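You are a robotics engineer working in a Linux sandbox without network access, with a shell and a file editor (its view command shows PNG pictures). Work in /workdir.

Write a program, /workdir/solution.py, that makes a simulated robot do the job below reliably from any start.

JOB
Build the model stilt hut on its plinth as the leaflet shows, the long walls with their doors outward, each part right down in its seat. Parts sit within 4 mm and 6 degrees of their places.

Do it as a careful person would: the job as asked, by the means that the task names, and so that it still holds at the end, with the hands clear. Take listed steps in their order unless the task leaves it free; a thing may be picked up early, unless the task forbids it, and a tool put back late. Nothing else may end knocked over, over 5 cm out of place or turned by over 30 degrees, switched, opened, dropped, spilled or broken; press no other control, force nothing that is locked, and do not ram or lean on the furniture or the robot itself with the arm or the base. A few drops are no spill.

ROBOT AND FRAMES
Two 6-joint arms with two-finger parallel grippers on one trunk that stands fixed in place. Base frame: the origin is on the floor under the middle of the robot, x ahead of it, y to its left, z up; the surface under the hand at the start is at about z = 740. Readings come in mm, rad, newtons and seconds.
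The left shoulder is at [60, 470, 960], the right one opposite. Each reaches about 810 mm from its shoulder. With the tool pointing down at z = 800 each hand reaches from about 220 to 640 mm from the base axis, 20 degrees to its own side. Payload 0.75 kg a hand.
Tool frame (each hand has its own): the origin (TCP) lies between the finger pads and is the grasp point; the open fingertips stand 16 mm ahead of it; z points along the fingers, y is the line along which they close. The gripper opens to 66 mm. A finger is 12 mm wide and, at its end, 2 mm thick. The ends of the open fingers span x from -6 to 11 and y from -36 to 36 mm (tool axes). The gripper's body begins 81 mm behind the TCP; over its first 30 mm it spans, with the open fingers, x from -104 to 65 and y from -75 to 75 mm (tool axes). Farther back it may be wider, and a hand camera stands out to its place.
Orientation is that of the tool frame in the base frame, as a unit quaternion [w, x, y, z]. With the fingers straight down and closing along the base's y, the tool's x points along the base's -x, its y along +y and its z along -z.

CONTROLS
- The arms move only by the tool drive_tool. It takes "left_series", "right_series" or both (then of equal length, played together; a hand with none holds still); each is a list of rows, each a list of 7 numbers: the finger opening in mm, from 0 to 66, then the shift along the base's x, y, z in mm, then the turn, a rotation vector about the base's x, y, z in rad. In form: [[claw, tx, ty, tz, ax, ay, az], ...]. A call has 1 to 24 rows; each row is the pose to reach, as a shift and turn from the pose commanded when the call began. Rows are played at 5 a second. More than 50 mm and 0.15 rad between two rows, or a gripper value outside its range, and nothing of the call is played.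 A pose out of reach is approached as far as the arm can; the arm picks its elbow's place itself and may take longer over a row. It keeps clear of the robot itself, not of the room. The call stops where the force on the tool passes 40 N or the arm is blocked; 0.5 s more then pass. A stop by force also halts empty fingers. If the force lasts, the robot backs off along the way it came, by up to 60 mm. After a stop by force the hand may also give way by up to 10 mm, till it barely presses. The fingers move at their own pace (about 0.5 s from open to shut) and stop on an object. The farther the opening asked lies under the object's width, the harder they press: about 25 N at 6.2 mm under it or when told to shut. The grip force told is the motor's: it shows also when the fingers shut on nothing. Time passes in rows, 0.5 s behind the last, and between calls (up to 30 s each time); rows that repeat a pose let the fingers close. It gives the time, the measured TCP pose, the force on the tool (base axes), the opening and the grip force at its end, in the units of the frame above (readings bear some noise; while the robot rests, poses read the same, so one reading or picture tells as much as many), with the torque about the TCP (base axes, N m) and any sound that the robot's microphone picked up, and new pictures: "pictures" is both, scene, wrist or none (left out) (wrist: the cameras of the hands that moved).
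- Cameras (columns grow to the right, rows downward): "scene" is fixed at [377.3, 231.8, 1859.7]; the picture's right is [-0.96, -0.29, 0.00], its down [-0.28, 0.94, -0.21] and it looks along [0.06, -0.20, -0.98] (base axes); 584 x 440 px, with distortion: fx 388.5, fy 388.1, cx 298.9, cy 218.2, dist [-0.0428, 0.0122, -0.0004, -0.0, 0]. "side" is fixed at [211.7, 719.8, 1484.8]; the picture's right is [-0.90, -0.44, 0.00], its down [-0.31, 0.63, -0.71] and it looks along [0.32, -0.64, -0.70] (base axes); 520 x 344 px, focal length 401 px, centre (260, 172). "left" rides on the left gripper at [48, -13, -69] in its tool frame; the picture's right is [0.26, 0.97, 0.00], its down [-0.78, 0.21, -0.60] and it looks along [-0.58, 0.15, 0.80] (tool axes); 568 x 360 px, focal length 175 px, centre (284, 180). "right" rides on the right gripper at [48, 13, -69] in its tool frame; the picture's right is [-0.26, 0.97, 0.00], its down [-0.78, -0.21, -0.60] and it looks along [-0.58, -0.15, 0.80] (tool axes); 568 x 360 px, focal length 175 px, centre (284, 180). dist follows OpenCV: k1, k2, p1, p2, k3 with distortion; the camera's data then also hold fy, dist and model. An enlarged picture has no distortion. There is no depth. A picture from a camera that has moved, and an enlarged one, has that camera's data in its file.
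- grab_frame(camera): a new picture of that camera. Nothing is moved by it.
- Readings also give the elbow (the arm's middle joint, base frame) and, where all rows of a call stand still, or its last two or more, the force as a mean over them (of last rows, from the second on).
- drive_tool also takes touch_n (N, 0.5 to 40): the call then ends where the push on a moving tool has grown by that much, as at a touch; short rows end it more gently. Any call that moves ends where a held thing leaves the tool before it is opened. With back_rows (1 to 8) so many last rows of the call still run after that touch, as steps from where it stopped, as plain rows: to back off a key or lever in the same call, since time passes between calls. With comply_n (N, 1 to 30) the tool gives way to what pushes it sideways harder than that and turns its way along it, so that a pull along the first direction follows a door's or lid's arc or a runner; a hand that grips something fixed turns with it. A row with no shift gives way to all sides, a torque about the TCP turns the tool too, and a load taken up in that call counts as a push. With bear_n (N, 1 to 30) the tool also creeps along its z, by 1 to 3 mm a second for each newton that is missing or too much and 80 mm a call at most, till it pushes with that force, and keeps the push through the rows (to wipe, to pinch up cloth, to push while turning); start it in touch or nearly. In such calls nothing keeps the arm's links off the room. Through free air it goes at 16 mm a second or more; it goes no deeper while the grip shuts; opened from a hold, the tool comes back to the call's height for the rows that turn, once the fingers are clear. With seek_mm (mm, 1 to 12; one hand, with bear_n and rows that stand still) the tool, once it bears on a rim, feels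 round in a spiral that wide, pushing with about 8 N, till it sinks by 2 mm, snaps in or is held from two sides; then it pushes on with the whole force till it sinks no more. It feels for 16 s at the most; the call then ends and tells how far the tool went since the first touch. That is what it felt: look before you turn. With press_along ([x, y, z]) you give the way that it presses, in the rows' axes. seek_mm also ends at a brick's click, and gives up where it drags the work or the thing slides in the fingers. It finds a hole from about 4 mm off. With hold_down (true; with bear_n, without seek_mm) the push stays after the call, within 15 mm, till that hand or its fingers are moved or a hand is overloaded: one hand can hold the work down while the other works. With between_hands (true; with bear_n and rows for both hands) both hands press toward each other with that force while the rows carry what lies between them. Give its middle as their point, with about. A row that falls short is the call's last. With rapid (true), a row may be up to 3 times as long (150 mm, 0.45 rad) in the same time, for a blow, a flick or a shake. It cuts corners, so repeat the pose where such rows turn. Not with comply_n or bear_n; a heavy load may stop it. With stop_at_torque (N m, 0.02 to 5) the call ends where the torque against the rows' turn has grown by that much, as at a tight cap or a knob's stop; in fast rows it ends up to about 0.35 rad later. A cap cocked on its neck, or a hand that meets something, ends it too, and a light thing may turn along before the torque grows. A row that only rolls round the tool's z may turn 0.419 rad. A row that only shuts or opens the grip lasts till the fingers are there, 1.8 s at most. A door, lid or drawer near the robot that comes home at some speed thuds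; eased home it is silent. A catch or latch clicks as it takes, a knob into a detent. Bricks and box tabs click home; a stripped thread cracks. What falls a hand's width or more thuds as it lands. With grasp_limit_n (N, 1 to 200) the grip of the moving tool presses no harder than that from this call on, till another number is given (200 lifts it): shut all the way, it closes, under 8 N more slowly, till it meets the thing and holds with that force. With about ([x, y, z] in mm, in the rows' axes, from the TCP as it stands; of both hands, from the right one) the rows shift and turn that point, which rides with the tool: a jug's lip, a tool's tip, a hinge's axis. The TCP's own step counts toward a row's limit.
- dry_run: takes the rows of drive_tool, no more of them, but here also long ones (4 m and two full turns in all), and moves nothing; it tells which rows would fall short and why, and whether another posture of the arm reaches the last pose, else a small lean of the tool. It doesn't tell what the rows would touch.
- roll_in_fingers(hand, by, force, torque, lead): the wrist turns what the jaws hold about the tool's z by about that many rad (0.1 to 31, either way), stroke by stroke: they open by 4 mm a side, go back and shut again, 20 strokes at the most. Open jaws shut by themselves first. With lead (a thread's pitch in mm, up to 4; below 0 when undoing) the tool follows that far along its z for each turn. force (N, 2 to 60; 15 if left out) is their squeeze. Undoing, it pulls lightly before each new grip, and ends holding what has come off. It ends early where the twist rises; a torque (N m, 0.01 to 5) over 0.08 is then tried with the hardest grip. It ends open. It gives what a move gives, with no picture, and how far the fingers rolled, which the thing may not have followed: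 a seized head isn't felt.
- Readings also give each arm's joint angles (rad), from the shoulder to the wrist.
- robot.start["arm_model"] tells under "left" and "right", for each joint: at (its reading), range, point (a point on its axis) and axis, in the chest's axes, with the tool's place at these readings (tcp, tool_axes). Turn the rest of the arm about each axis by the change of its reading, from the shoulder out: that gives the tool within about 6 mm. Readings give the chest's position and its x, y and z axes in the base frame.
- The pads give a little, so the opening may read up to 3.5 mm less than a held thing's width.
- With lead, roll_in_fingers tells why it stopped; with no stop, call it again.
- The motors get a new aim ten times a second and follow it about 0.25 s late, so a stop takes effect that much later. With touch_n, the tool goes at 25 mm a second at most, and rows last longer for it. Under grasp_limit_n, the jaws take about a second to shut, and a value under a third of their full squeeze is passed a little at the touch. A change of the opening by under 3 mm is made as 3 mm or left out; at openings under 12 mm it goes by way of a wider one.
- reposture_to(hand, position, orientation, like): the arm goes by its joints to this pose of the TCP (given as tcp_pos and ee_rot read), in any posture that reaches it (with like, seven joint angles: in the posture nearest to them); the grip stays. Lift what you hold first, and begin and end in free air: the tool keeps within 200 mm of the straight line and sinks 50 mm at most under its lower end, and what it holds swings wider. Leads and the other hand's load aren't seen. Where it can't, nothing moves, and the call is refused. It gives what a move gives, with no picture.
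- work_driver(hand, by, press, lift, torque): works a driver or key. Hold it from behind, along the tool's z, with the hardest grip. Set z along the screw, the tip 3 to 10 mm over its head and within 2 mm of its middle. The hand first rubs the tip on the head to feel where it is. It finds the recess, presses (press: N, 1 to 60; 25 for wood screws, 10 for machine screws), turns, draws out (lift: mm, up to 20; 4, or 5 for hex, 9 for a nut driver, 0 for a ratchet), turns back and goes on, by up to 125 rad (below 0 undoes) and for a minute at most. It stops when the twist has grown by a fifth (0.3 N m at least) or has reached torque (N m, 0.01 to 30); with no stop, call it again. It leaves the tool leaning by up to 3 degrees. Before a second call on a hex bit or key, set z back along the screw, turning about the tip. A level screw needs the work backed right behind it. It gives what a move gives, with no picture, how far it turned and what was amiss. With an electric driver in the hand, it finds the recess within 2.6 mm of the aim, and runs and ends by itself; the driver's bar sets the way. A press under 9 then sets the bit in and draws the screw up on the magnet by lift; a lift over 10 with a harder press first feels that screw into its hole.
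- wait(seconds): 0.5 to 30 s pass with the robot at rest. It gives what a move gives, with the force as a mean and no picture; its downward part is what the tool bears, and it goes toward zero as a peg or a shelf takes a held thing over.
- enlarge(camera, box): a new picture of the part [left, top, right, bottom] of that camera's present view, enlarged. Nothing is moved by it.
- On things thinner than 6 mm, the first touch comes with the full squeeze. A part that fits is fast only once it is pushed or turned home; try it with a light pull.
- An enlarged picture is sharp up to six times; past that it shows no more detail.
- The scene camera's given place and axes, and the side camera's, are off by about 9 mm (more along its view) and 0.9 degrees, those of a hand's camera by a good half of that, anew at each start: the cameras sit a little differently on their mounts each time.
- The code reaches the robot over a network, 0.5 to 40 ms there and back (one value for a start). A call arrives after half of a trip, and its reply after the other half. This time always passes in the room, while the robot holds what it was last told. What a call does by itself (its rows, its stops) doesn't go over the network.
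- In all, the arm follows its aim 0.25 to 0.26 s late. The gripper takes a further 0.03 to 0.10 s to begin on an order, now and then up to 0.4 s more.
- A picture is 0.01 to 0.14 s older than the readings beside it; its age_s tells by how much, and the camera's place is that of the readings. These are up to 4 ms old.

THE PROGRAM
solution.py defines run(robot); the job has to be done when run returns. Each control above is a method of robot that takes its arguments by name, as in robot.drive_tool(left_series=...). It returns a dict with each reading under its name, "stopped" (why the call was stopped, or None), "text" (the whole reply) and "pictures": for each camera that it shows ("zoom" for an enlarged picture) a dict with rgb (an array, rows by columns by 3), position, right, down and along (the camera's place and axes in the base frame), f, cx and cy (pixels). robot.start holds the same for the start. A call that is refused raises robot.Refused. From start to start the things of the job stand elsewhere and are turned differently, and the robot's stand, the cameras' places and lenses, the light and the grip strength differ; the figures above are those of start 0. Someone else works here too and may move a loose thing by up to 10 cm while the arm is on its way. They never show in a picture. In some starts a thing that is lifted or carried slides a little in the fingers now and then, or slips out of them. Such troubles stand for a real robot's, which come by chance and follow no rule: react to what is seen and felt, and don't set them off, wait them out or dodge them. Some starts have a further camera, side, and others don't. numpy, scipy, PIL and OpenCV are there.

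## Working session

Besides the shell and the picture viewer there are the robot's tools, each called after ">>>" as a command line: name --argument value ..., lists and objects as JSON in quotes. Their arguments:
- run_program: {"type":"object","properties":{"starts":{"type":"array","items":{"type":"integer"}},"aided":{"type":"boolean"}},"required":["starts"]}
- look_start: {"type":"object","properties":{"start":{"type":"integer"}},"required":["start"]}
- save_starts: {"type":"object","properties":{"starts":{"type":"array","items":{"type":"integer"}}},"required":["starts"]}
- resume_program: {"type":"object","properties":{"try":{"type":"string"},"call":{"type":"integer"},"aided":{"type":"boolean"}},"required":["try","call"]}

Start 0 reads:
t: 0.0
left_tcp_pos: [328.3, 130.1, 1026.4]
left_ee_rot: [-0.005, 0.002, 1.0, 0.007]
left_contact_force: [0.0, -0.5, -0.9]
left_torque: [0.04, -0.01, 0.02]
left_grip_width: 66.0
left_finger_force: 0.0
left_joint angles: [0.902, 0.267, 0.0, 1.33, 0.0, 1.564, 0.899]
left_elbow: [144.9, 363.1, 1234.0]
right_tcp_pos: [313.1, -162.9, 1085.6]
right_ee_rot: [-0.003, -0.002, 1.0, -0.005]
right_contact_force: [0.3, 0.0, 0.9]
right_torque: [-0.03, 0.0, 0.01]
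right_grip_width: 66.0
right_finger_force: 0.1
right_joint angles: [0.881, 0.147, 0.0, 1.299, 0.0, 1.709, 0.878]
right_elbow: [124.9, -391.0, 1248.1]
chest position: [-0.1, -0.0, 960.1]
chest axes: [[1.0, 0.0, 0.0], [0.0, 1.0, 0.0], [0.0, 0.0, 1.0]]
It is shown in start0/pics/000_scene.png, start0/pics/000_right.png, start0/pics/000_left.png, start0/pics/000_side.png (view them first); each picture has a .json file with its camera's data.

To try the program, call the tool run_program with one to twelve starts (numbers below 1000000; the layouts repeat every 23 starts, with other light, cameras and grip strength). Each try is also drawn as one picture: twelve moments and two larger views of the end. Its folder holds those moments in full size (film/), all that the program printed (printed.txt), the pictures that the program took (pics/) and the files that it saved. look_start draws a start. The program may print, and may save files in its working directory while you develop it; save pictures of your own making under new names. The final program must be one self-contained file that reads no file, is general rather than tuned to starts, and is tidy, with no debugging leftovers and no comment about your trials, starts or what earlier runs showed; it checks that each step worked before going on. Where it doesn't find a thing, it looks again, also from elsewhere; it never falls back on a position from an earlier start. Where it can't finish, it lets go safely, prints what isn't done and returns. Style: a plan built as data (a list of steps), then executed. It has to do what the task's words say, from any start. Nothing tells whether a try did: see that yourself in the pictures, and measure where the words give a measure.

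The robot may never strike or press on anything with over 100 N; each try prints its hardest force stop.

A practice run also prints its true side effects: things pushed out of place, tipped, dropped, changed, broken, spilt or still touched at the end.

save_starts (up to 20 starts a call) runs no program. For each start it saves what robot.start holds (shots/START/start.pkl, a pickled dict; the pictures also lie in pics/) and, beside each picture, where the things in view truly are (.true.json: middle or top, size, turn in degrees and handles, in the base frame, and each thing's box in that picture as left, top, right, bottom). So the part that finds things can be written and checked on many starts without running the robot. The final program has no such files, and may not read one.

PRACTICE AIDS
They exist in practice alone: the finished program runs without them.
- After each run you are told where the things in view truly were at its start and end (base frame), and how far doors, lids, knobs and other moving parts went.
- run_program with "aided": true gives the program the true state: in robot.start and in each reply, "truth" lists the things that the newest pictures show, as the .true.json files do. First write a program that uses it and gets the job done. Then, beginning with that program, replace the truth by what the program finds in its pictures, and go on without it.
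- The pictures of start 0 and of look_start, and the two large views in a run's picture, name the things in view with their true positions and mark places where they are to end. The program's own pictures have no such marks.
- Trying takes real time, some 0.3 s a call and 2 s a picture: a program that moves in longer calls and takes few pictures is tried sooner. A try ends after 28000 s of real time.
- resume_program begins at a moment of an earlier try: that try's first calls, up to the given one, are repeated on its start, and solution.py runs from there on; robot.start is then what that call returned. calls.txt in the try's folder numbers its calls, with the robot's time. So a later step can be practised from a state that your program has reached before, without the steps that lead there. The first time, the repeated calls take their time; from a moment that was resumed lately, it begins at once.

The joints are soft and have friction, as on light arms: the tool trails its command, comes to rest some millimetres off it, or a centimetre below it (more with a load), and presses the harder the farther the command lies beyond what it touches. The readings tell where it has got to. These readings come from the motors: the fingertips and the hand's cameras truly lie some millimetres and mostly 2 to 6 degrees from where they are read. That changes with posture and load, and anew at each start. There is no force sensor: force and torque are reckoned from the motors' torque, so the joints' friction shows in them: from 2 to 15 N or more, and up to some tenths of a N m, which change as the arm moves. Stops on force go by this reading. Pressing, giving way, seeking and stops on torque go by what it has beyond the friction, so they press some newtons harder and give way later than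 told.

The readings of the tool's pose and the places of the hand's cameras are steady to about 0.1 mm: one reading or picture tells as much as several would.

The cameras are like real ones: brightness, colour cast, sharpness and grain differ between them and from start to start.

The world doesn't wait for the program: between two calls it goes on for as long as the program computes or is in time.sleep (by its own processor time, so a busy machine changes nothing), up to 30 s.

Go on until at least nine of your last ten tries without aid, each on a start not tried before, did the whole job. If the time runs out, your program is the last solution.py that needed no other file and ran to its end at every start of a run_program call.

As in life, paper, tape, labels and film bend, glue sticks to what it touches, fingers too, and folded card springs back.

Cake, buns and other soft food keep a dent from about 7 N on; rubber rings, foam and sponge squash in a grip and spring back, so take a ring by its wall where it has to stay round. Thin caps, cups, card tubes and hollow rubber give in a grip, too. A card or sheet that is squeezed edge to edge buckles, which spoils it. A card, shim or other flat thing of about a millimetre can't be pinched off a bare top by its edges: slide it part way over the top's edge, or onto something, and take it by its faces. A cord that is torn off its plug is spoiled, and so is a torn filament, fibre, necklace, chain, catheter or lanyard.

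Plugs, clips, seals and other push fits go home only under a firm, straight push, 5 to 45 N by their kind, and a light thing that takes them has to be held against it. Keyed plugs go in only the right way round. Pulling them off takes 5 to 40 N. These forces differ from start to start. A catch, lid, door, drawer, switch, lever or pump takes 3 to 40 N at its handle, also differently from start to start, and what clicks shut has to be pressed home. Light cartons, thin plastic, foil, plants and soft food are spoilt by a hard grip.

```bash
cd /workdir; ls -laR . | head -50; for f in start0/pics/*.json; do echo $f; cat $f; echo; done; nproc; free -g; python3 -c "import cv2, scipy, numpy, sys; print(cv2.__version__, scipy.__version__, numpy.__version__, sys.version)"; pip list 2>/dev/null
```

```text
.:
total 16
drwxr-xr-x  4 agent agent 4096 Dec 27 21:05 .
drwxr-xr-x 22 root  root  4096 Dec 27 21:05 ..
drwxr-xr-x  2 agent agent 4096 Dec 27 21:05 pics
drwxr-xr-x  3 agent agent 4096 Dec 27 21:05 start0

./pics:
total 8
drwxr-xr-x 2 agent agent 4096 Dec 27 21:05 .
drwxr-xr-x 4 agent agent 4096 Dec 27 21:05 ..

./start0:
total 12
drwxr-xr-x 3 agent agent 4096 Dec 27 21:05 .
drwxr-xr-x 4 agent agent 4096 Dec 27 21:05 ..
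drwxr-xr-x 2 agent agent 4096 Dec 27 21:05 pics

./start0/pics:
total 1300
drwxr-xr-x 2 agent agent   4096 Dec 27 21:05 .
drwxr-xr-x 3 agent agent   4096 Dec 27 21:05 ..
-rw-r--r-- 1 agent agent    195 Jan  1  1970 000_left.json
-rw-r--r-- 1 agent agent 282979 Jan  1  1970 000_left.png
-rw-r--r-- 1 agent agent    199 Jan  1  1970 000_right.json
-rw-r--r-- 1 agent agent 308408 Jan  1  1970 000_right.png
-rw-r--r-- 1 agent agent    272 Jan  1  1970 000_scene.json
-rw-r--r-- 1 agent agent 416652 Jan  1  1970 000_scene.png
-rw-r--r-- 1 agent agent    197 Jan  1  1970 000_side.json
-rw-r--r-- 1 agent agent 288128 Jan  1  1970 000_side.png
start0/pics/000_left.json
{"position": [282.0, 116.2, 1095.6], "right": [-0.2532, 0.9673, 0.0152], "down": [0.7821, 0.1954, 0.5917], "along": [0.5694, 0.1616, -0.806], "f": 174.8, "cx": 284.0, "cy": 180.0, "age_s": 0.032}
start0/pics/000_right.json
{"position": [266.0, -149.1, 1155.9], "right": [0.2525, 0.9675, -0.0118], "down": [0.7803, -0.1964, 0.5939], "along": [0.5723, -0.1592, -0.8044], "f": 174.8, "cx": 284.0, "cy": 180.0, "age_s": 0.041}
start0/pics/000_scene.json
{"position": [377.3, 231.8, 1859.7], "right": [-0.9584, -0.2853, 0.0], "down": [-0.279, 0.9373, -0.2089], "along": [0.0596, -0.2002, -0.9779], "f": 388.5, "cx": 298.9, "cy": 218.2, "fy": 388.1, "dist": [-0.0428, 0.0122, -0.0004, -0.0, 0], "model": "radial", "age_s": 0.05}
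start0/pics/000_side.json
{"position": [211.7, 719.8, 1484.8], "right": [-0.8962, -0.4436, 0.0], "down": [-0.3121, 0.6305, -0.7106], "along": [0.3153, -0.6369, -0.7036], "f": 400.8, "cx": 260.0, "cy": 172.0, "age_s": 0.043}
2
               total        used        free      shared  buff/cache   available
Mem:               3           0           3           0           0           3
Swap:              0           0           0
4.12.0 1.16.1 2.3.5 3.13.15 (main, Aug  5 2026, 12:25:43) [GCC 15.3.0]
```

View /workdir/start0/pics/000_scene.png

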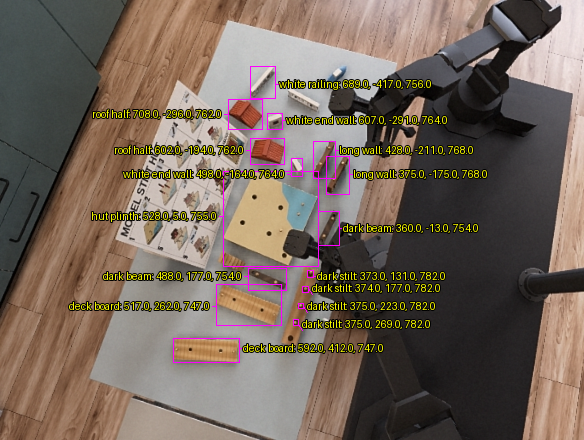

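View /workdir/start0/pics/000_side.png

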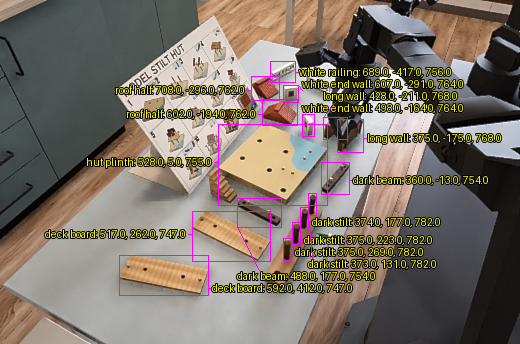

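View /workdir/start0/pics/000_left.png

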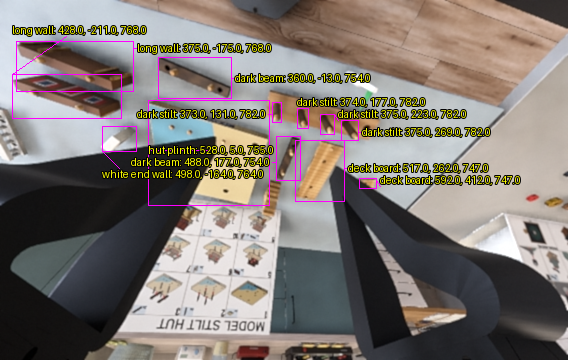

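View /workdir/start0/pics/000_right.png

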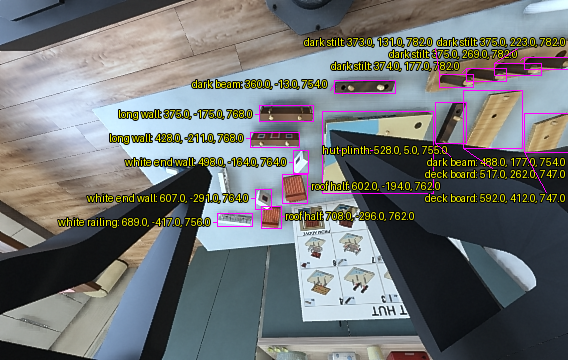

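>>> save_starts --starts '[0,1,2,3,4,5,6,7,8,9,10,11,12,13,14,15,16,17,18,19]'

```text
shots/0: start.pkl, pics/000_scene.true.json, pics/000_right.true.json, pics/000_left.true.json, pics/000_side.true.json
shots/1: start.pkl, pics/000_scene.true.json, pics/000_right.true.json, pics/000_left.true.json, pics/000_side.true.json
shots/2: start.pkl, pics/000_scene.true.json, pics/000_right.true.json, pics/000_left.true.json, pics/000_side.true.json
shots/3: start.pkl, pics/000_scene.true.json, pics/000_right.true.json, pics/000_left.true.json, pics/000_side.true.json
shots/4: start.pkl, pics/000_scene.true.json, pics/000_right.true.json, pics/000_left.true.json, pics/000_side.true.json
shots/5: start.pkl, pics/000_scene.true.json, pics/000_right.true.json, pics/000_left.true.json, pics/000_side.true.json
shots/6: start.pkl, pics/000_scene.true.json, pics/000_right.true.json, pics/000_left.true.json, pics/000_side.true.json
shots/7: start.pkl, pics/000_scene.true.json, pics/000_right.true.json, pics/000_left.true.json, pics/000_side.true.json
shots/8: start.pkl, pics/000_scene.true.json, pics/000_right.true.json, pics/000_left.true.json, pics/000_side.true.json
shots/9: start.pkl, pics/000_scene.true.json, pics/000_right.true.json, pics/000_left.true.json, pics/000_side.true.json
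shots/10: start.pkl, pics/000_scene.true.json, pics/000_right.true.json, pics/000_left.true.json, pics/000_side.true.json
shots/11: start.pkl, pics/000_scene.true.json, pics/000_right.true.json, pics/000_left.true.json, pics/000_side.true.json
shots/12: start.pkl, pics/000_scene.true.json, pics/000_right.true.json, pics/000_left.true.json, pics/000_side.true.json
shots/13: start.pkl, pics/000_scene.true.json, pics/000_right.true.json, pics/000_left.true.json, pics/000_side.true.json
shots/14: start.pkl, pics/000_scene.true.json, pics/000_right.true.json, pics/000_left.true.json, pics/000_side.true.json
shots/15: start.pkl, pics/000_scene.true.json, pics/000_right.true.json, pics/000_left.true.json, pics/000_side.true.json
shots/16: start.pkl, pics/000_scene.true.json, pics/000_right.true.json, pics/000_left.true.json, pics/000_side.true.json
shots/17: start.pkl, pics/000_scene.true.json, pics/000_right.true.json, pics/000_left.true.json, pics/000_side.true.json
shots/18: start.pkl, pics/000_scene.true.json, pics/000_right.true.json, pics/000_left.true.json, pics/000_side.true.json
shots/19: start.pkl, pics/000_scene.true.json, pics/000_right.true.json, pics/000_left.true.json, pics/000_side.true.json
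```

```bash
cd /workdir; ls -la shots/0 shots/0/pics; cat shots/0/pics/000_scene.true.json; echo; python3 -c "
import pickle
d=pickle.load(open('shots/0/start.pkl','rb'))
for k,v in d.items():
    if k=='pictures':
        for c,p in v.items():
            print(c,{a:(b.shape if hasattr(b,'shape') else b) for a,b in p.items()})
    else: print(k,':',v)
"
```

```text
shots/0:
total 2496
drwxr-xr-x  3 agent agent    4096 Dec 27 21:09 .
drwxr-xr-x 22 agent agent    4096 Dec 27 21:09 ..
drwxr-xr-x  2 agent agent    4096 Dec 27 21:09 pics
-rw-r--r--  1 agent agent 2539548 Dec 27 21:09 start.pkl

shots/0/pics:
total 1260
drwxr-xr-x 2 agent agent   4096 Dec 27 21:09 .
drwxr-xr-x 3 agent agent   4096 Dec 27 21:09 ..
-rw-r--r-- 1 agent agent    195 Jan  1  1970 000_left.json
-rw-r--r-- 1 agent agent 272232 Jan  1  1970 000_left.png
-rw-r--r-- 1 agent agent   2625 Jan  1  1970 000_left.true.json
-rw-r--r-- 1 agent agent    199 Jan  1  1970 000_right.json
-rw-r--r-- 1 agent agent 293801 Jan  1  1970 000_right.png
-rw-r--r-- 1 agent agent   2737 Jan  1  1970 000_right.true.json
-rw-r--r-- 1 agent agent    272 Jan  1  1970 000_scene.json
-rw-r--r-- 1 agent agent 405475 Jan  1  1970 000_scene.png
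-rw-r--r-- 1 agent agent   2745 Jan  1  1970 000_scene.true.json
-rw-r--r-- 1 agent agent    197 Jan  1  1970 000_side.json
-rw-r--r-- 1 agent agent 272866 Jan  1  1970 000_side.png
-rw-r--r-- 1 agent agent   2743 Jan  1  1970 000_side.true.json
{"time_s": 0.0, "things": [{"name": "hut plinth", "centre": [528.0, 5.0, 755.0], "size": [220.0, 205.0, 31.0], "yaw": -97.0, "tilt": 0, "foot_top_z": [740.0, 771.0], "box": [223, 171, 318, 266]}, {"name": "dark stilt", "centre": [375.0, 269.0, 782.0], "size": [14.0, 14.0, 77.0], "yaw": -91.0, "tilt": 0, "foot_top_z": [744.0, 821.0], "box": [293, 319, 298, 325]}, {"name": "dark stilt", "centre": [375.0, 223.0, 782.0], "size": [14.0, 14.0, 77.0], "yaw": -91.0, "tilt": 0, "foot_top_z": [744.0, 821.0], "box": [298, 303, 303, 308]}, {"name": "dark stilt", "centre": [374.0, 177.0, 782.0], "size": [14.0, 14.0, 77.0], "yaw": -91.0, "tilt": 0, "foot_top_z": [744.0, 821.0], "box": [302, 286, 308, 292]}, {"name": "dark stilt", "centre": [373.0, 131.0, 782.0], "size": [14.0, 14.0, 77.0], "yaw": -91.0, "tilt": 0, "foot_top_z": [744.0, 821.0], "box": [307, 270, 313, 277]}, {"name": "dark beam", "centre": [488.0, 177.0, 754.0], "size": [18.0, 113.0, 29.0], "yaw": -97.0, "tilt": 0, "foot_top_z": [740.0, 769.0], "box": [248, 268, 286, 290]}, {"name": "deck board", "centre": [517.0, 262.0, 747.0], "size": [176.0, 56.0, 15.0], "yaw": -4.0, "tilt": 0, "foot_top_z": [740.0, 755.0], "box": [216, 284, 281, 325]}, {"name": "long wall", "centre": [375.0, -175.0, 768.0], "size": [108.0, 18.0, 57.0], "yaw": 78.0, "tilt": 0, "foot_top_z": [740.0, 797.0], "box": [326, 156, 349, 194]}, {"name": "white end wall", "centre": [498.0, -164.0, 764.0], "size": [14.0, 42.0, 49.0], "yaw": -135.0, "tilt": 0, "foot_top_z": [740.0, 789.0], "box": [291, 158, 302, 176]}, {"name":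 "roof half", "centre": [602.0, -194.0, 762.0], "size": [56.0, 94.0, 45.0], "yaw": -87.0, "tilt": 0, "foot_top_z": [740.0, 785.0], "box": [250, 138, 284, 164]}, {"name": "white railing", "centre": [689.0, -417.0, 756.0], "size": [16.0, 110.0, 32.0], "yaw": 160.0, "tilt": 0, "foot_top_z": [740.0, 772.0], "box": [250, 66, 275, 98]}, {"name": "dark beam", "centre": [360.0, -13.0, 754.0], "size": [18.0, 113.0, 29.0], "yaw": 170.0, "tilt": 0, "foot_top_z": [740.0, 769.0], "box": [318, 211, 339, 245]}, {"name": "deck board", "centre": [592.0, 412.0, 747.0], "size": [176.0, 56.0, 15.0], "yaw": 15.0, "tilt": 0, "foot_top_z": [740.0, 755.0], "box": [173, 338, 239, 362]}, {"name": "long wall", "centre": [428.0, -211.0, 768.0], "size": [108.0, 18.0, 57.0], "yaw": -101.0, "tilt": 0, "foot_top_z": [740.0, 797.0], "box": [313, 141, 335, 178]}, {"name": "white end wall", "centre": [607.0, -291.0, 764.0], "size": [14.0, 42.0, 49.0], "yaw": 130.0, "tilt": 0, "foot_top_z": [740.0, 789.0], "box": [267, 113, 282, 129]}, {"name": "roof half", "centre": [708.0, -296.0, 762.0], "size": [56.0, 94.0, 45.0], "yaw": 72.0, "tilt": 0, "foot_top_z": [740.0, 785.0], "box": [228, 99, 262, 129]}]}
stopped : None
text : t: 0.0
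left_tcp_pos: [328.3, 130.1, 1026.4]
left_ee_rot: [-0.005, 0.002, 1.0, 0.007]
left_contact_force: [0.0, -0.5, -0.9]
left_torque: [0.04, -0.01, 0.02]
left_grip_width: 66.0
left_finger_force: 0.0
left_joint angles: [0.902, 0.267, 0.0, 1.33, 0.0, 1.564, 0.899]
left_elbow: [144.9, 363.1, 1234.0]
right_tcp_pos: [313.1, -162.9, 1085.6]
right_ee_rot: [-0.003, -0.002, 1.0, -0.005]
right_contact_force: [0.3, 0.0, 0.9]
right_torque: [-0.03, 0.0, 0.01]
right_grip_width: 66.0
right_finger_force: 0.1
right_joint angles: [0.881, 0.147, 0.0, 1.299, 0.0, 1.709, 0.878]
right_elbow: [124.9, -391.0, 1248.1]
chest position: [-0.1, -0.0, 960.1]
chest axes: [[1.0, 0.0, 0.0], [0.0, 1.0, 0.0], [0.0, 0.0, 1.0]]
t : 0.0
left_tcp_pos : [328.3, 130.1, 1026.4]
left_ee_rot : [-0.005, 0.002, 1.0, 0.007]
left_contact_force : [0.0, -0.5, -0.9]
left_torque : [0.04, -0.01, 0.02]
left_grip_width : 66.0
left_finger_force : 0.0
left_joint angles : [0.902, 0.267, 0.0, 1.33, 0.0, 1.564, 0.899]
left_elbow : [144.9, 363.1, 1234.0]
right_tcp_pos : [313.1, -162.9, 1085.6]
right_ee_rot : [-0.003, -0.002, 1.0, -0.005]
right_contact_force : [0.3, 0.0, 0.9]
right_torque : [-0.03, 0.0, 0.01]
right_grip_width : 66.0
right_finger_force : 0.1
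right_joint angles : [0.881, 0.147, 0.0, 1.299, 0.0, 1.709, 0.878]
right_elbow : [124.9, -391.0, 1248.1]
chest position : [-0.1, -0.0, 960.1]
chest axes : [[1.0, 0.0, 0.0], [0.0, 1.0, 0.0], [0.0, 0.0, 1.0]]
scene {'position': (3,), 'right': (3,), 'down': (3,), 'along': (3,), 'f': 388.5, 'cx': 298.9, 'cy': 218.2, 'fy': 388.1, 'dist': (5,), 'model': 'radial', 'age_s': 0.05, 'rgb': (440, 584, 3)}
right {'position': (3,), 'right': (3,), 'down': (3,), 'along': (3,), 'f': 174.8, 'cx': 284.0, 'cy': 180.0, 'age_s': 0.041, 'rgb': (360, 568, 3)}
left {'position': (3,), 'right': (3,), 'down': (3,), 'along': (3,), 'f': 174.8, 'cx': 284.0, 'cy': 180.0, 'age_s': 0.032, 'rgb': (360, 568, 3)}
side {'position': (3,), 'right': (3,), 'down': (3,), 'along': (3,), 'f': 400.8, 'cx': 260.0, 'cy': 172.0, 'age_s': 0.043, 'rgb': (344, 520, 3)}
arm_model : {'left': {'at': [0.90268, 0.26686, 0.0, 1.32924, 0.00052, 1.56312, 0.8985], 'range': [[-3.05433, 3.05433], [-1.81514, 1.22173], [0.0, 0.0], [0.03491, 3.10669], [-3.05433, 3.05433], [-1.8326, 2.19911], [-3.05433, 3.05433]], 'point': [[60.0, 470.0, -48.0], [60.0, 470.0, 0.0], [60.0, 470.0, 0.0], [144.6, 362.8, 273.7], [268.5, 205.9, 268.6], [330.4, 127.4, 266.1], [329.2, 128.8, 161.3]], 'axis': [[0.0, 0.0, -1.0], [0.785, 0.6195, 0.0], [0.0, 0.0, 0.0], [0.785, 0.6195, 0.0], [-0.6193, 0.7847, 0.0254], [0.785, 0.6195, -0.0006], [0.0114, -0.0135, 0.9998]], 'slides': [False, False, False, False, False, False, False], 'tcp': [328.2, 130.1, 66.3], 'tool_axes': [[-0.9999, 0.0033, 0.0106], [0.0034, 0.9999, 0.0134], [-0.0106, 0.0135, -0.9999]]}, 'right': {'at': [0.88174, 0.14713, 0.0, 1.2987, -0.00035, 1.70885, 0.87773], 'range': [[-3.05433, 3.05433], [-1.81514, 1.22173], [0.0, 0.0], [0.03491, 3.10669], [-3.05433, 3.05433], [-1.8326, 2.19911], [-3.05433, 3.05433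]], 'point': [[60.0, -470.0, -48.1], [60.0, -470.0, 0.0], [60.0, -470.0, 0.0], [125.4, -390.6, 288.0], [251.6, -237.4, 313.0], [314.7, -160.8, 325.4], [313.9, -161.9, 220.7]], 'axis': [[0.0, 0.0, 1.0], [-0.7718, 0.6359, 0.0], [0.0, 0.0, 0.0], [-0.7718, 0.6359, 0.0], [0.6309, 0.7658, 0.1247], [-0.7718, 0.6359, -0.0004], [-0.008, -0.0103, -0.9999]], 'slides': [False, False, False, False, False, False, False], 'tcp': [313.2, -162.9, 125.7], 'tool_axes': [[-1.0, -0.003, 0.0073], [-0.0031, 0.9999, -0.0103], [-0.0072, -0.0103, -0.9999]]}}
```

>>> save_starts --starts '[20,21,22,23,24,25,26,27,28,29,30,31,32,33,34,35,36,37,38,39]'

```text
shots/20: start.pkl, pics/000_scene.true.json, pics/000_right.true.json, pics/000_left.true.json, pics/000_side.true.json
shots/21: start.pkl, pics/000_scene.true.json, pics/000_right.true.json, pics/000_left.true.json, pics/000_side.true.json
shots/22: start.pkl, pics/000_scene.true.json, pics/000_right.true.json, pics/000_left.true.json, pics/000_side.true.json
shots/23: start.pkl, pics/000_scene.true.json, pics/000_right.true.json, pics/000_left.true.json, pics/000_side.true.json
shots/24: start.pkl, pics/000_scene.true.json, pics/000_right.true.json, pics/000_left.true.json, pics/000_side.true.json
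shots/25: start.pkl, pics/000_scene.true.json, pics/000_right.true.json, pics/000_left.true.json, pics/000_side.true.json
shots/26: start.pkl, pics/000_scene.true.json, pics/000_right.true.json, pics/000_left.true.json, pics/000_side.true.json
shots/27: start.pkl, pics/000_scene.true.json, pics/000_right.true.json, pics/000_left.true.json, pics/000_side.true.json
shots/28: start.pkl, pics/000_scene.true.json, pics/000_right.true.json, pics/000_left.true.json, pics/000_side.true.json
shots/29: start.pkl, pics/000_scene.true.json, pics/000_right.true.json, pics/000_left.true.json, pics/000_side.true.json
shots/30: start.pkl, pics/000_scene.true.json, pics/000_right.true.json, pics/000_left.true.json, pics/000_side.true.json
shots/31: start.pkl, pics/000_scene.true.json, pics/000_right.true.json, pics/000_left.true.json, pics/000_side.true.json
shots/32: start.pkl, pics/000_scene.true.json, pics/000_right.true.json, pics/000_left.true.json, pics/000_side.true.json
shots/33: start.pkl, pics/000_scene.true.json, pics/000_right.true.json, pics/000_left.true.json, pics/000_side.true.json
shots/34: start.pkl, pics/000_scene.true.json, pics/000_right.true.json, pics/000_left.true.json, pics/000_side.true.json
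shots/35: start.pkl, pics/000_scene.true.json, pics/000_right.true.json, pics/000_left.true.json, pics/000_side.true.json
shots/36: start.pkl, pics/000_scene.true.json, pics/000_right.true.json, pics/000_left.true.json, pics/000_side.true.json
shots/37: start.pkl, pics/000_scene.true.json, pics/000_right.true.json, pics/000_left.true.json, pics/000_side.true.json
shots/38: start.pkl, pics/000_scene.true.json, pics/000_right.true.json, pics/000_left.true.json, pics/000_side.true.json
shots/39: start.pkl, pics/000_scene.true.json, pics/000_right.true.json, pics/000_left.true.json, pics/000_side.true.json
```

```bash
cd /workdir; mkdir -p v; python3 -c "
from PIL import Image
im=Image.open('shots/0/pics/000_scene.png').crop((90,40,400,400)).resize((1240,1440),Image.LANCZOS); im.save('v/a.png')
im=Image.open('shots/0/pics/000_side.png').crop((100,10,400,310)).resize((1200,1200),Image.LANCZOS); im.save('v/b.png')
W=Image.new('RGB',(584*3,440*3))
for i in range(9):
    W.paste(Image.open(f'shots/{i+1}/pics/000_scene.png'),((i%3)*584,(i//3)*440))
W.save('v/c.png')
"
```

```text
(no output)
```

View /workdir/v/a.png

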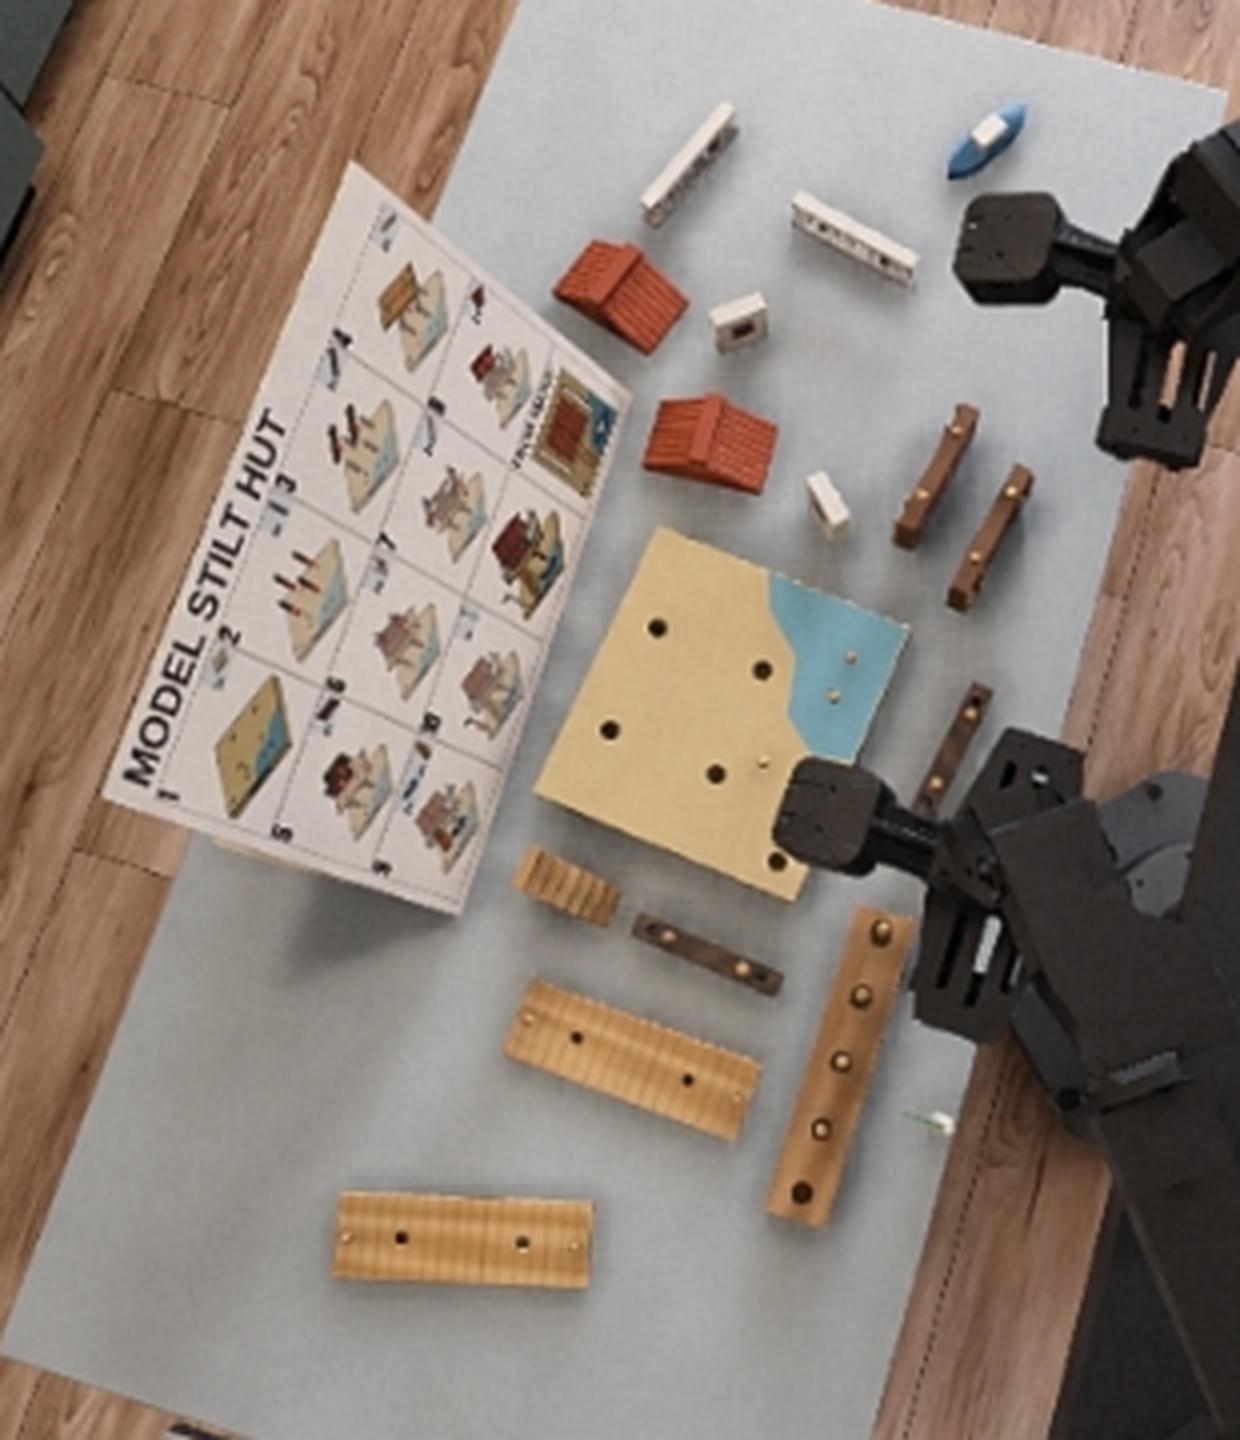

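View /workdir/v/b.png

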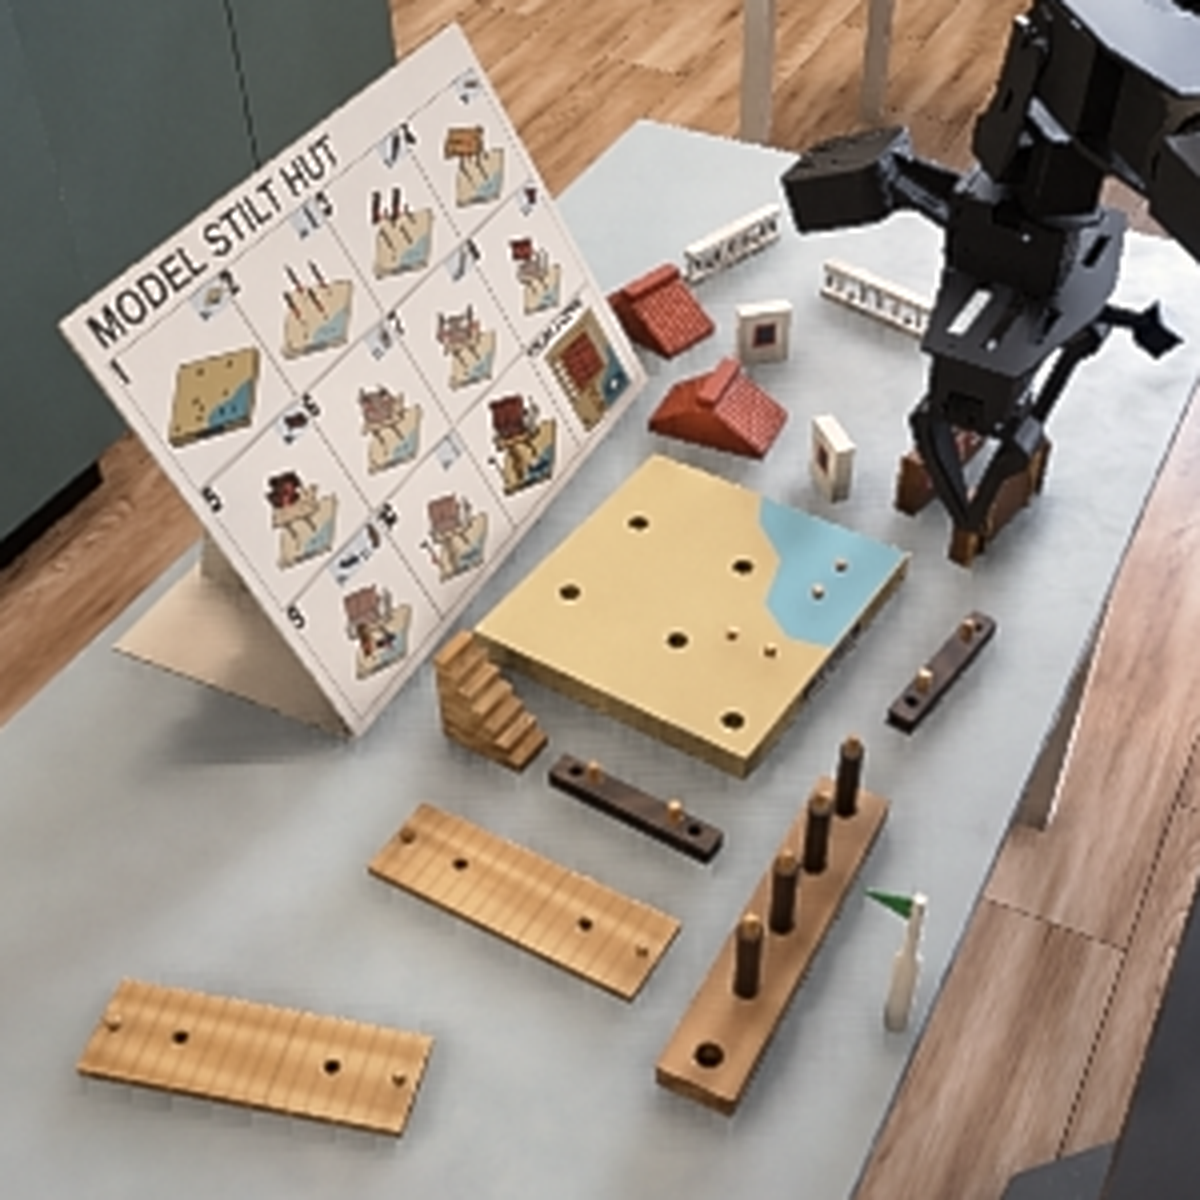

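View /workdir/v/c.png

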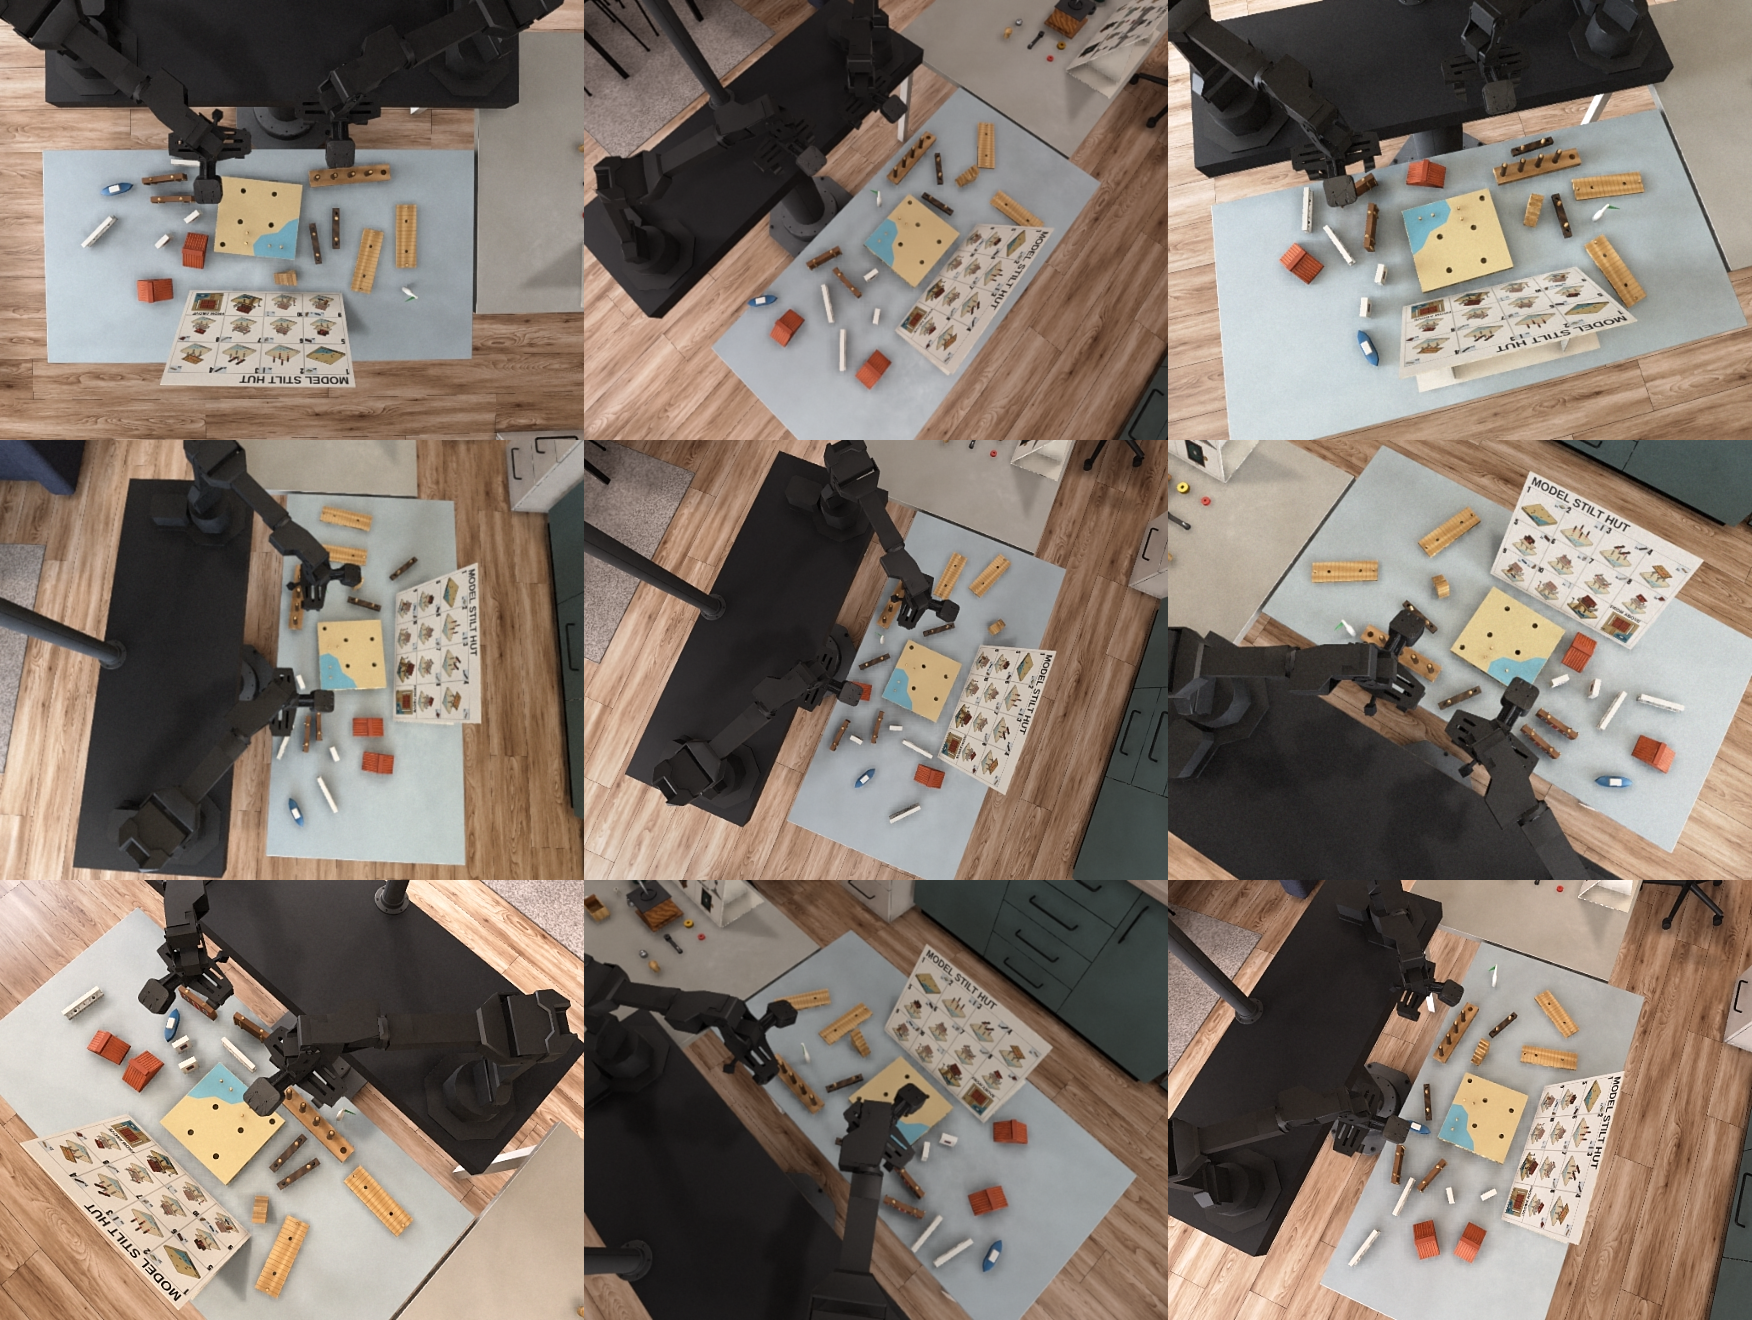

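```bash
cd /workdir; cat > solution.py <<'E'
def run(robot):
    print(robot.start.get('truth'))
    for box in ([115,10,265,200],[115,60,195,130],[160,30,240,100],[140,110,220,200],[190,70,270,150]):
        r=robot.enlarge(camera='side',box=box)
        print(r['text'], {k:{a:(b.shape if a=='rgb' else b) for a,b in v.items()} for k,v in r['pictures'].items()})
    for box in ([110,70,260,280],[220,160,325,270],[220,60,350,200],[210,240,330,350]):
        r=robot.enlarge(camera='scene',box=box)
        print(r['text'], {k:{a:(b.shape if a=='rgb' else b) for a,b in v.items()} for k,v in r['pictures'].items()})
E
```

```text
(no output)
```

>>> run_program --starts '[0]' --aided true

```text
start 0: the program ran to its end; ended at 0 s after 9 calls; force stops 0; side effects: none; picture: runs/003_start0/film.png
truly, at the start (base frame, mm): hut plinth middle [528.0, 5.0, 755.0], turned -97.0 degrees; dark stilt middle [375.0, 269.0, 782.0], turned -91.0 degrees; dark stilt middle [375.0, 223.0, 782.0], turned -91.0 degrees; dark stilt middle [374.0, 177.0, 782.0], turned -91.0 degrees; dark stilt middle [373.0, 131.0, 782.0], turned -91.0 degrees; dark beam middle [488.0, 177.0, 754.0], turned -97.0 degrees; deck board middle [517.0, 262.0, 747.0], turned -4.0 degrees; long wall middle [375.0, -175.0, 768.0], turned 78.0 degrees; white end wall middle [498.0, -164.0, 764.0], turned -135.0 degrees; roof half middle [602.0, -194.0, 762.0], turned -87.0 degrees; white railing middle [689.0, -417.0, 756.0], turned 160.0 degrees; dark beam middle [360.0, -13.0, 754.0], turned 170.0 degrees; deck board middle [592.0, 412.0, 747.0], turned 15.0 degrees; long wall middle [428.0, -211.0, 768.0], turned -101.0 degrees; white end wall middle [607.0, -291.0, 764.0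], turned 130.0 degrees; roof half middle [708.0, -296.0, 762.0], turned 72.0 degrees
truly, at the end (base frame, mm): hut plinth middle [528.0, 5.0, 755.0], turned -97.0 degrees; dark stilt middle [375.0, 269.0, 782.0], turned -91.0 degrees; dark stilt middle [375.0, 223.0, 782.0], turned -91.0 degrees; dark stilt middle [374.0, 177.0, 782.0], turned -91.0 degrees; dark stilt middle [373.0, 131.0, 782.0], turned -91.0 degrees; dark beam middle [488.0, 177.0, 754.0], turned -97.0 degrees; deck board middle [517.0, 262.0, 747.0], turned -4.0 degrees; long wall middle [375.0, -175.0, 768.0], turned 78.0 degrees; white end wall middle [498.0, -164.0, 764.0], turned -135.0 degrees; roof half middle [602.0, -194.0, 762.0], turned -87.0 degrees; white railing middle [689.0, -417.0, 756.0], turned 160.0 degrees; dark beam middle [360.0, -13.0, 754.0], turned 170.0 degrees; deck board middle [592.0, 412.0, 747.0], turned 15.0 degrees; long wall middle [428.0, -211.0, 768.0], turned -101.0 degrees; white end wall middle [607.0, -291.0, 764.0], turned 130.0 degrees; roof half middle [708.0, -296.0, 762.0], turned 72.0 degrees
1 times; it has an f, cx and cy of its own {'zoom': {'position': array([ 211.7,  719.8, 1484.8]), 'right': array([-0.8962, -0.4436,  0.    ]), 'down': array([-0.3121,  0.6305, -0.7106]), 'along': array([ 0.3153, -0.6369, -0.7036]), 'f': 1969.8, 'cx': 776.0, 'cy': 550.4, 'age_s': 0.022, 'rgb': (344, 520, 3)}}
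4.91 times; it has an f, cx and cy of its own {'zoom': {'position': array([ 211.7,  719.8, 1484.8]), 'right': array([-0.8962, -0.4436,  0.    ]), 'down': array([-0.3121,  0.6305, -0.7106]), 'along': array([ 0.3153, -0.6369, -0.7036]), 'f': 1969.8, 'cx': 554.9, 'cy': 697.8, 'age_s': 0.052, 'rgb': (344, 520, 3)}}
3.82 times; it has an f, cx and cy of its own {'zoom': {'position': array([ 211.7,  719.8, 1484.8]), 'right': array([-0.8962, -0.4436,  0.    ]), 'down': array([-0.3121,  0.6305, -0.7106]), 'along': array([ 0.3153, -0.6369, -0.7036]), 'f': 1532.1, 'cx': 565.8, 'cy': 237.0, 'age_s': 0.049, 'rgb': (344, 520, 3)}}
4.30 times; it has an f, cx and cy of its own {'zoom': {'position': array([ 211.7,  719.8, 1484.8]), 'right': array([-0.8962, -0.4436,  0.    ]), 'down': array([-0.3121,  0.6305, -0.7106]), 'along': array([ 0.3153, -0.6369, -0.7036]), 'f': 1723.6, 'cx': 389.0, 'cy': 438.6, 'age_s': 0.045, 'rgb': (344, 520, 3)}}
2.08 times; it has an f, cx and cy of its own {'zoom': {'position': array([ 377.3,  231.8, 1859.7]), 'right': array([-0.9584, -0.2853,  0.    ]), 'down': array([-0.279 ,  0.9373, -0.2089]), 'along': array([ 0.0596, -0.2002, -0.9779]), 'f': 807.5, 'cx': 531.6, 'cy': 312.6, 'age_s': 0.049, 'rgb': (443, 584, 3)}}
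4.01 times; it has an f, cx and cy of its own {'zoom': {'position': array([ 377.3,  231.8, 1859.7]), 'right': array([-0.9584, -0.2853,  0.    ]), 'down': array([-0.279 ,  0.9373, -0.2089]), 'along': array([ 0.0596, -0.2002, -0.9779]), 'f': 1557.6, 'cx': 398.1, 'cy': 234.1, 'age_s': 0.022, 'rgb': (443, 584, 3)}}
3.13 times; it has an f, cx and cy of its own {'zoom': {'position': array([ 377.3,  231.8, 1859.7]), 'right': array([-0.9584, -0.2853,  0.    ]), 'down': array([-0.279 ,  0.9373, -0.2089]), 'along': array([ 0.0596, -0.2002, -0.9779]), 'f': 1216.6, 'cx': 335.9, 'cy': 499.8, 'age_s': 0.028, 'rgb': (443, 584, 3)}}
3.99 times; it has an f, cx and cy of its own {'zoom': {'position': array([ 377.3,  231.8, 1859.7]), 'right': array([-0.9584, -0.2853,  0.    ]), 'down': array([-0.279 ,  0.9373, -0.2089]), 'along': array([ 0.0596, -0.2002, -0.9779]), 'f': 1549.3, 'cx': 408.1, 'cy': -87.1, 'age_s': 0.025, 'rgb': (443, 584, 3)}}
```

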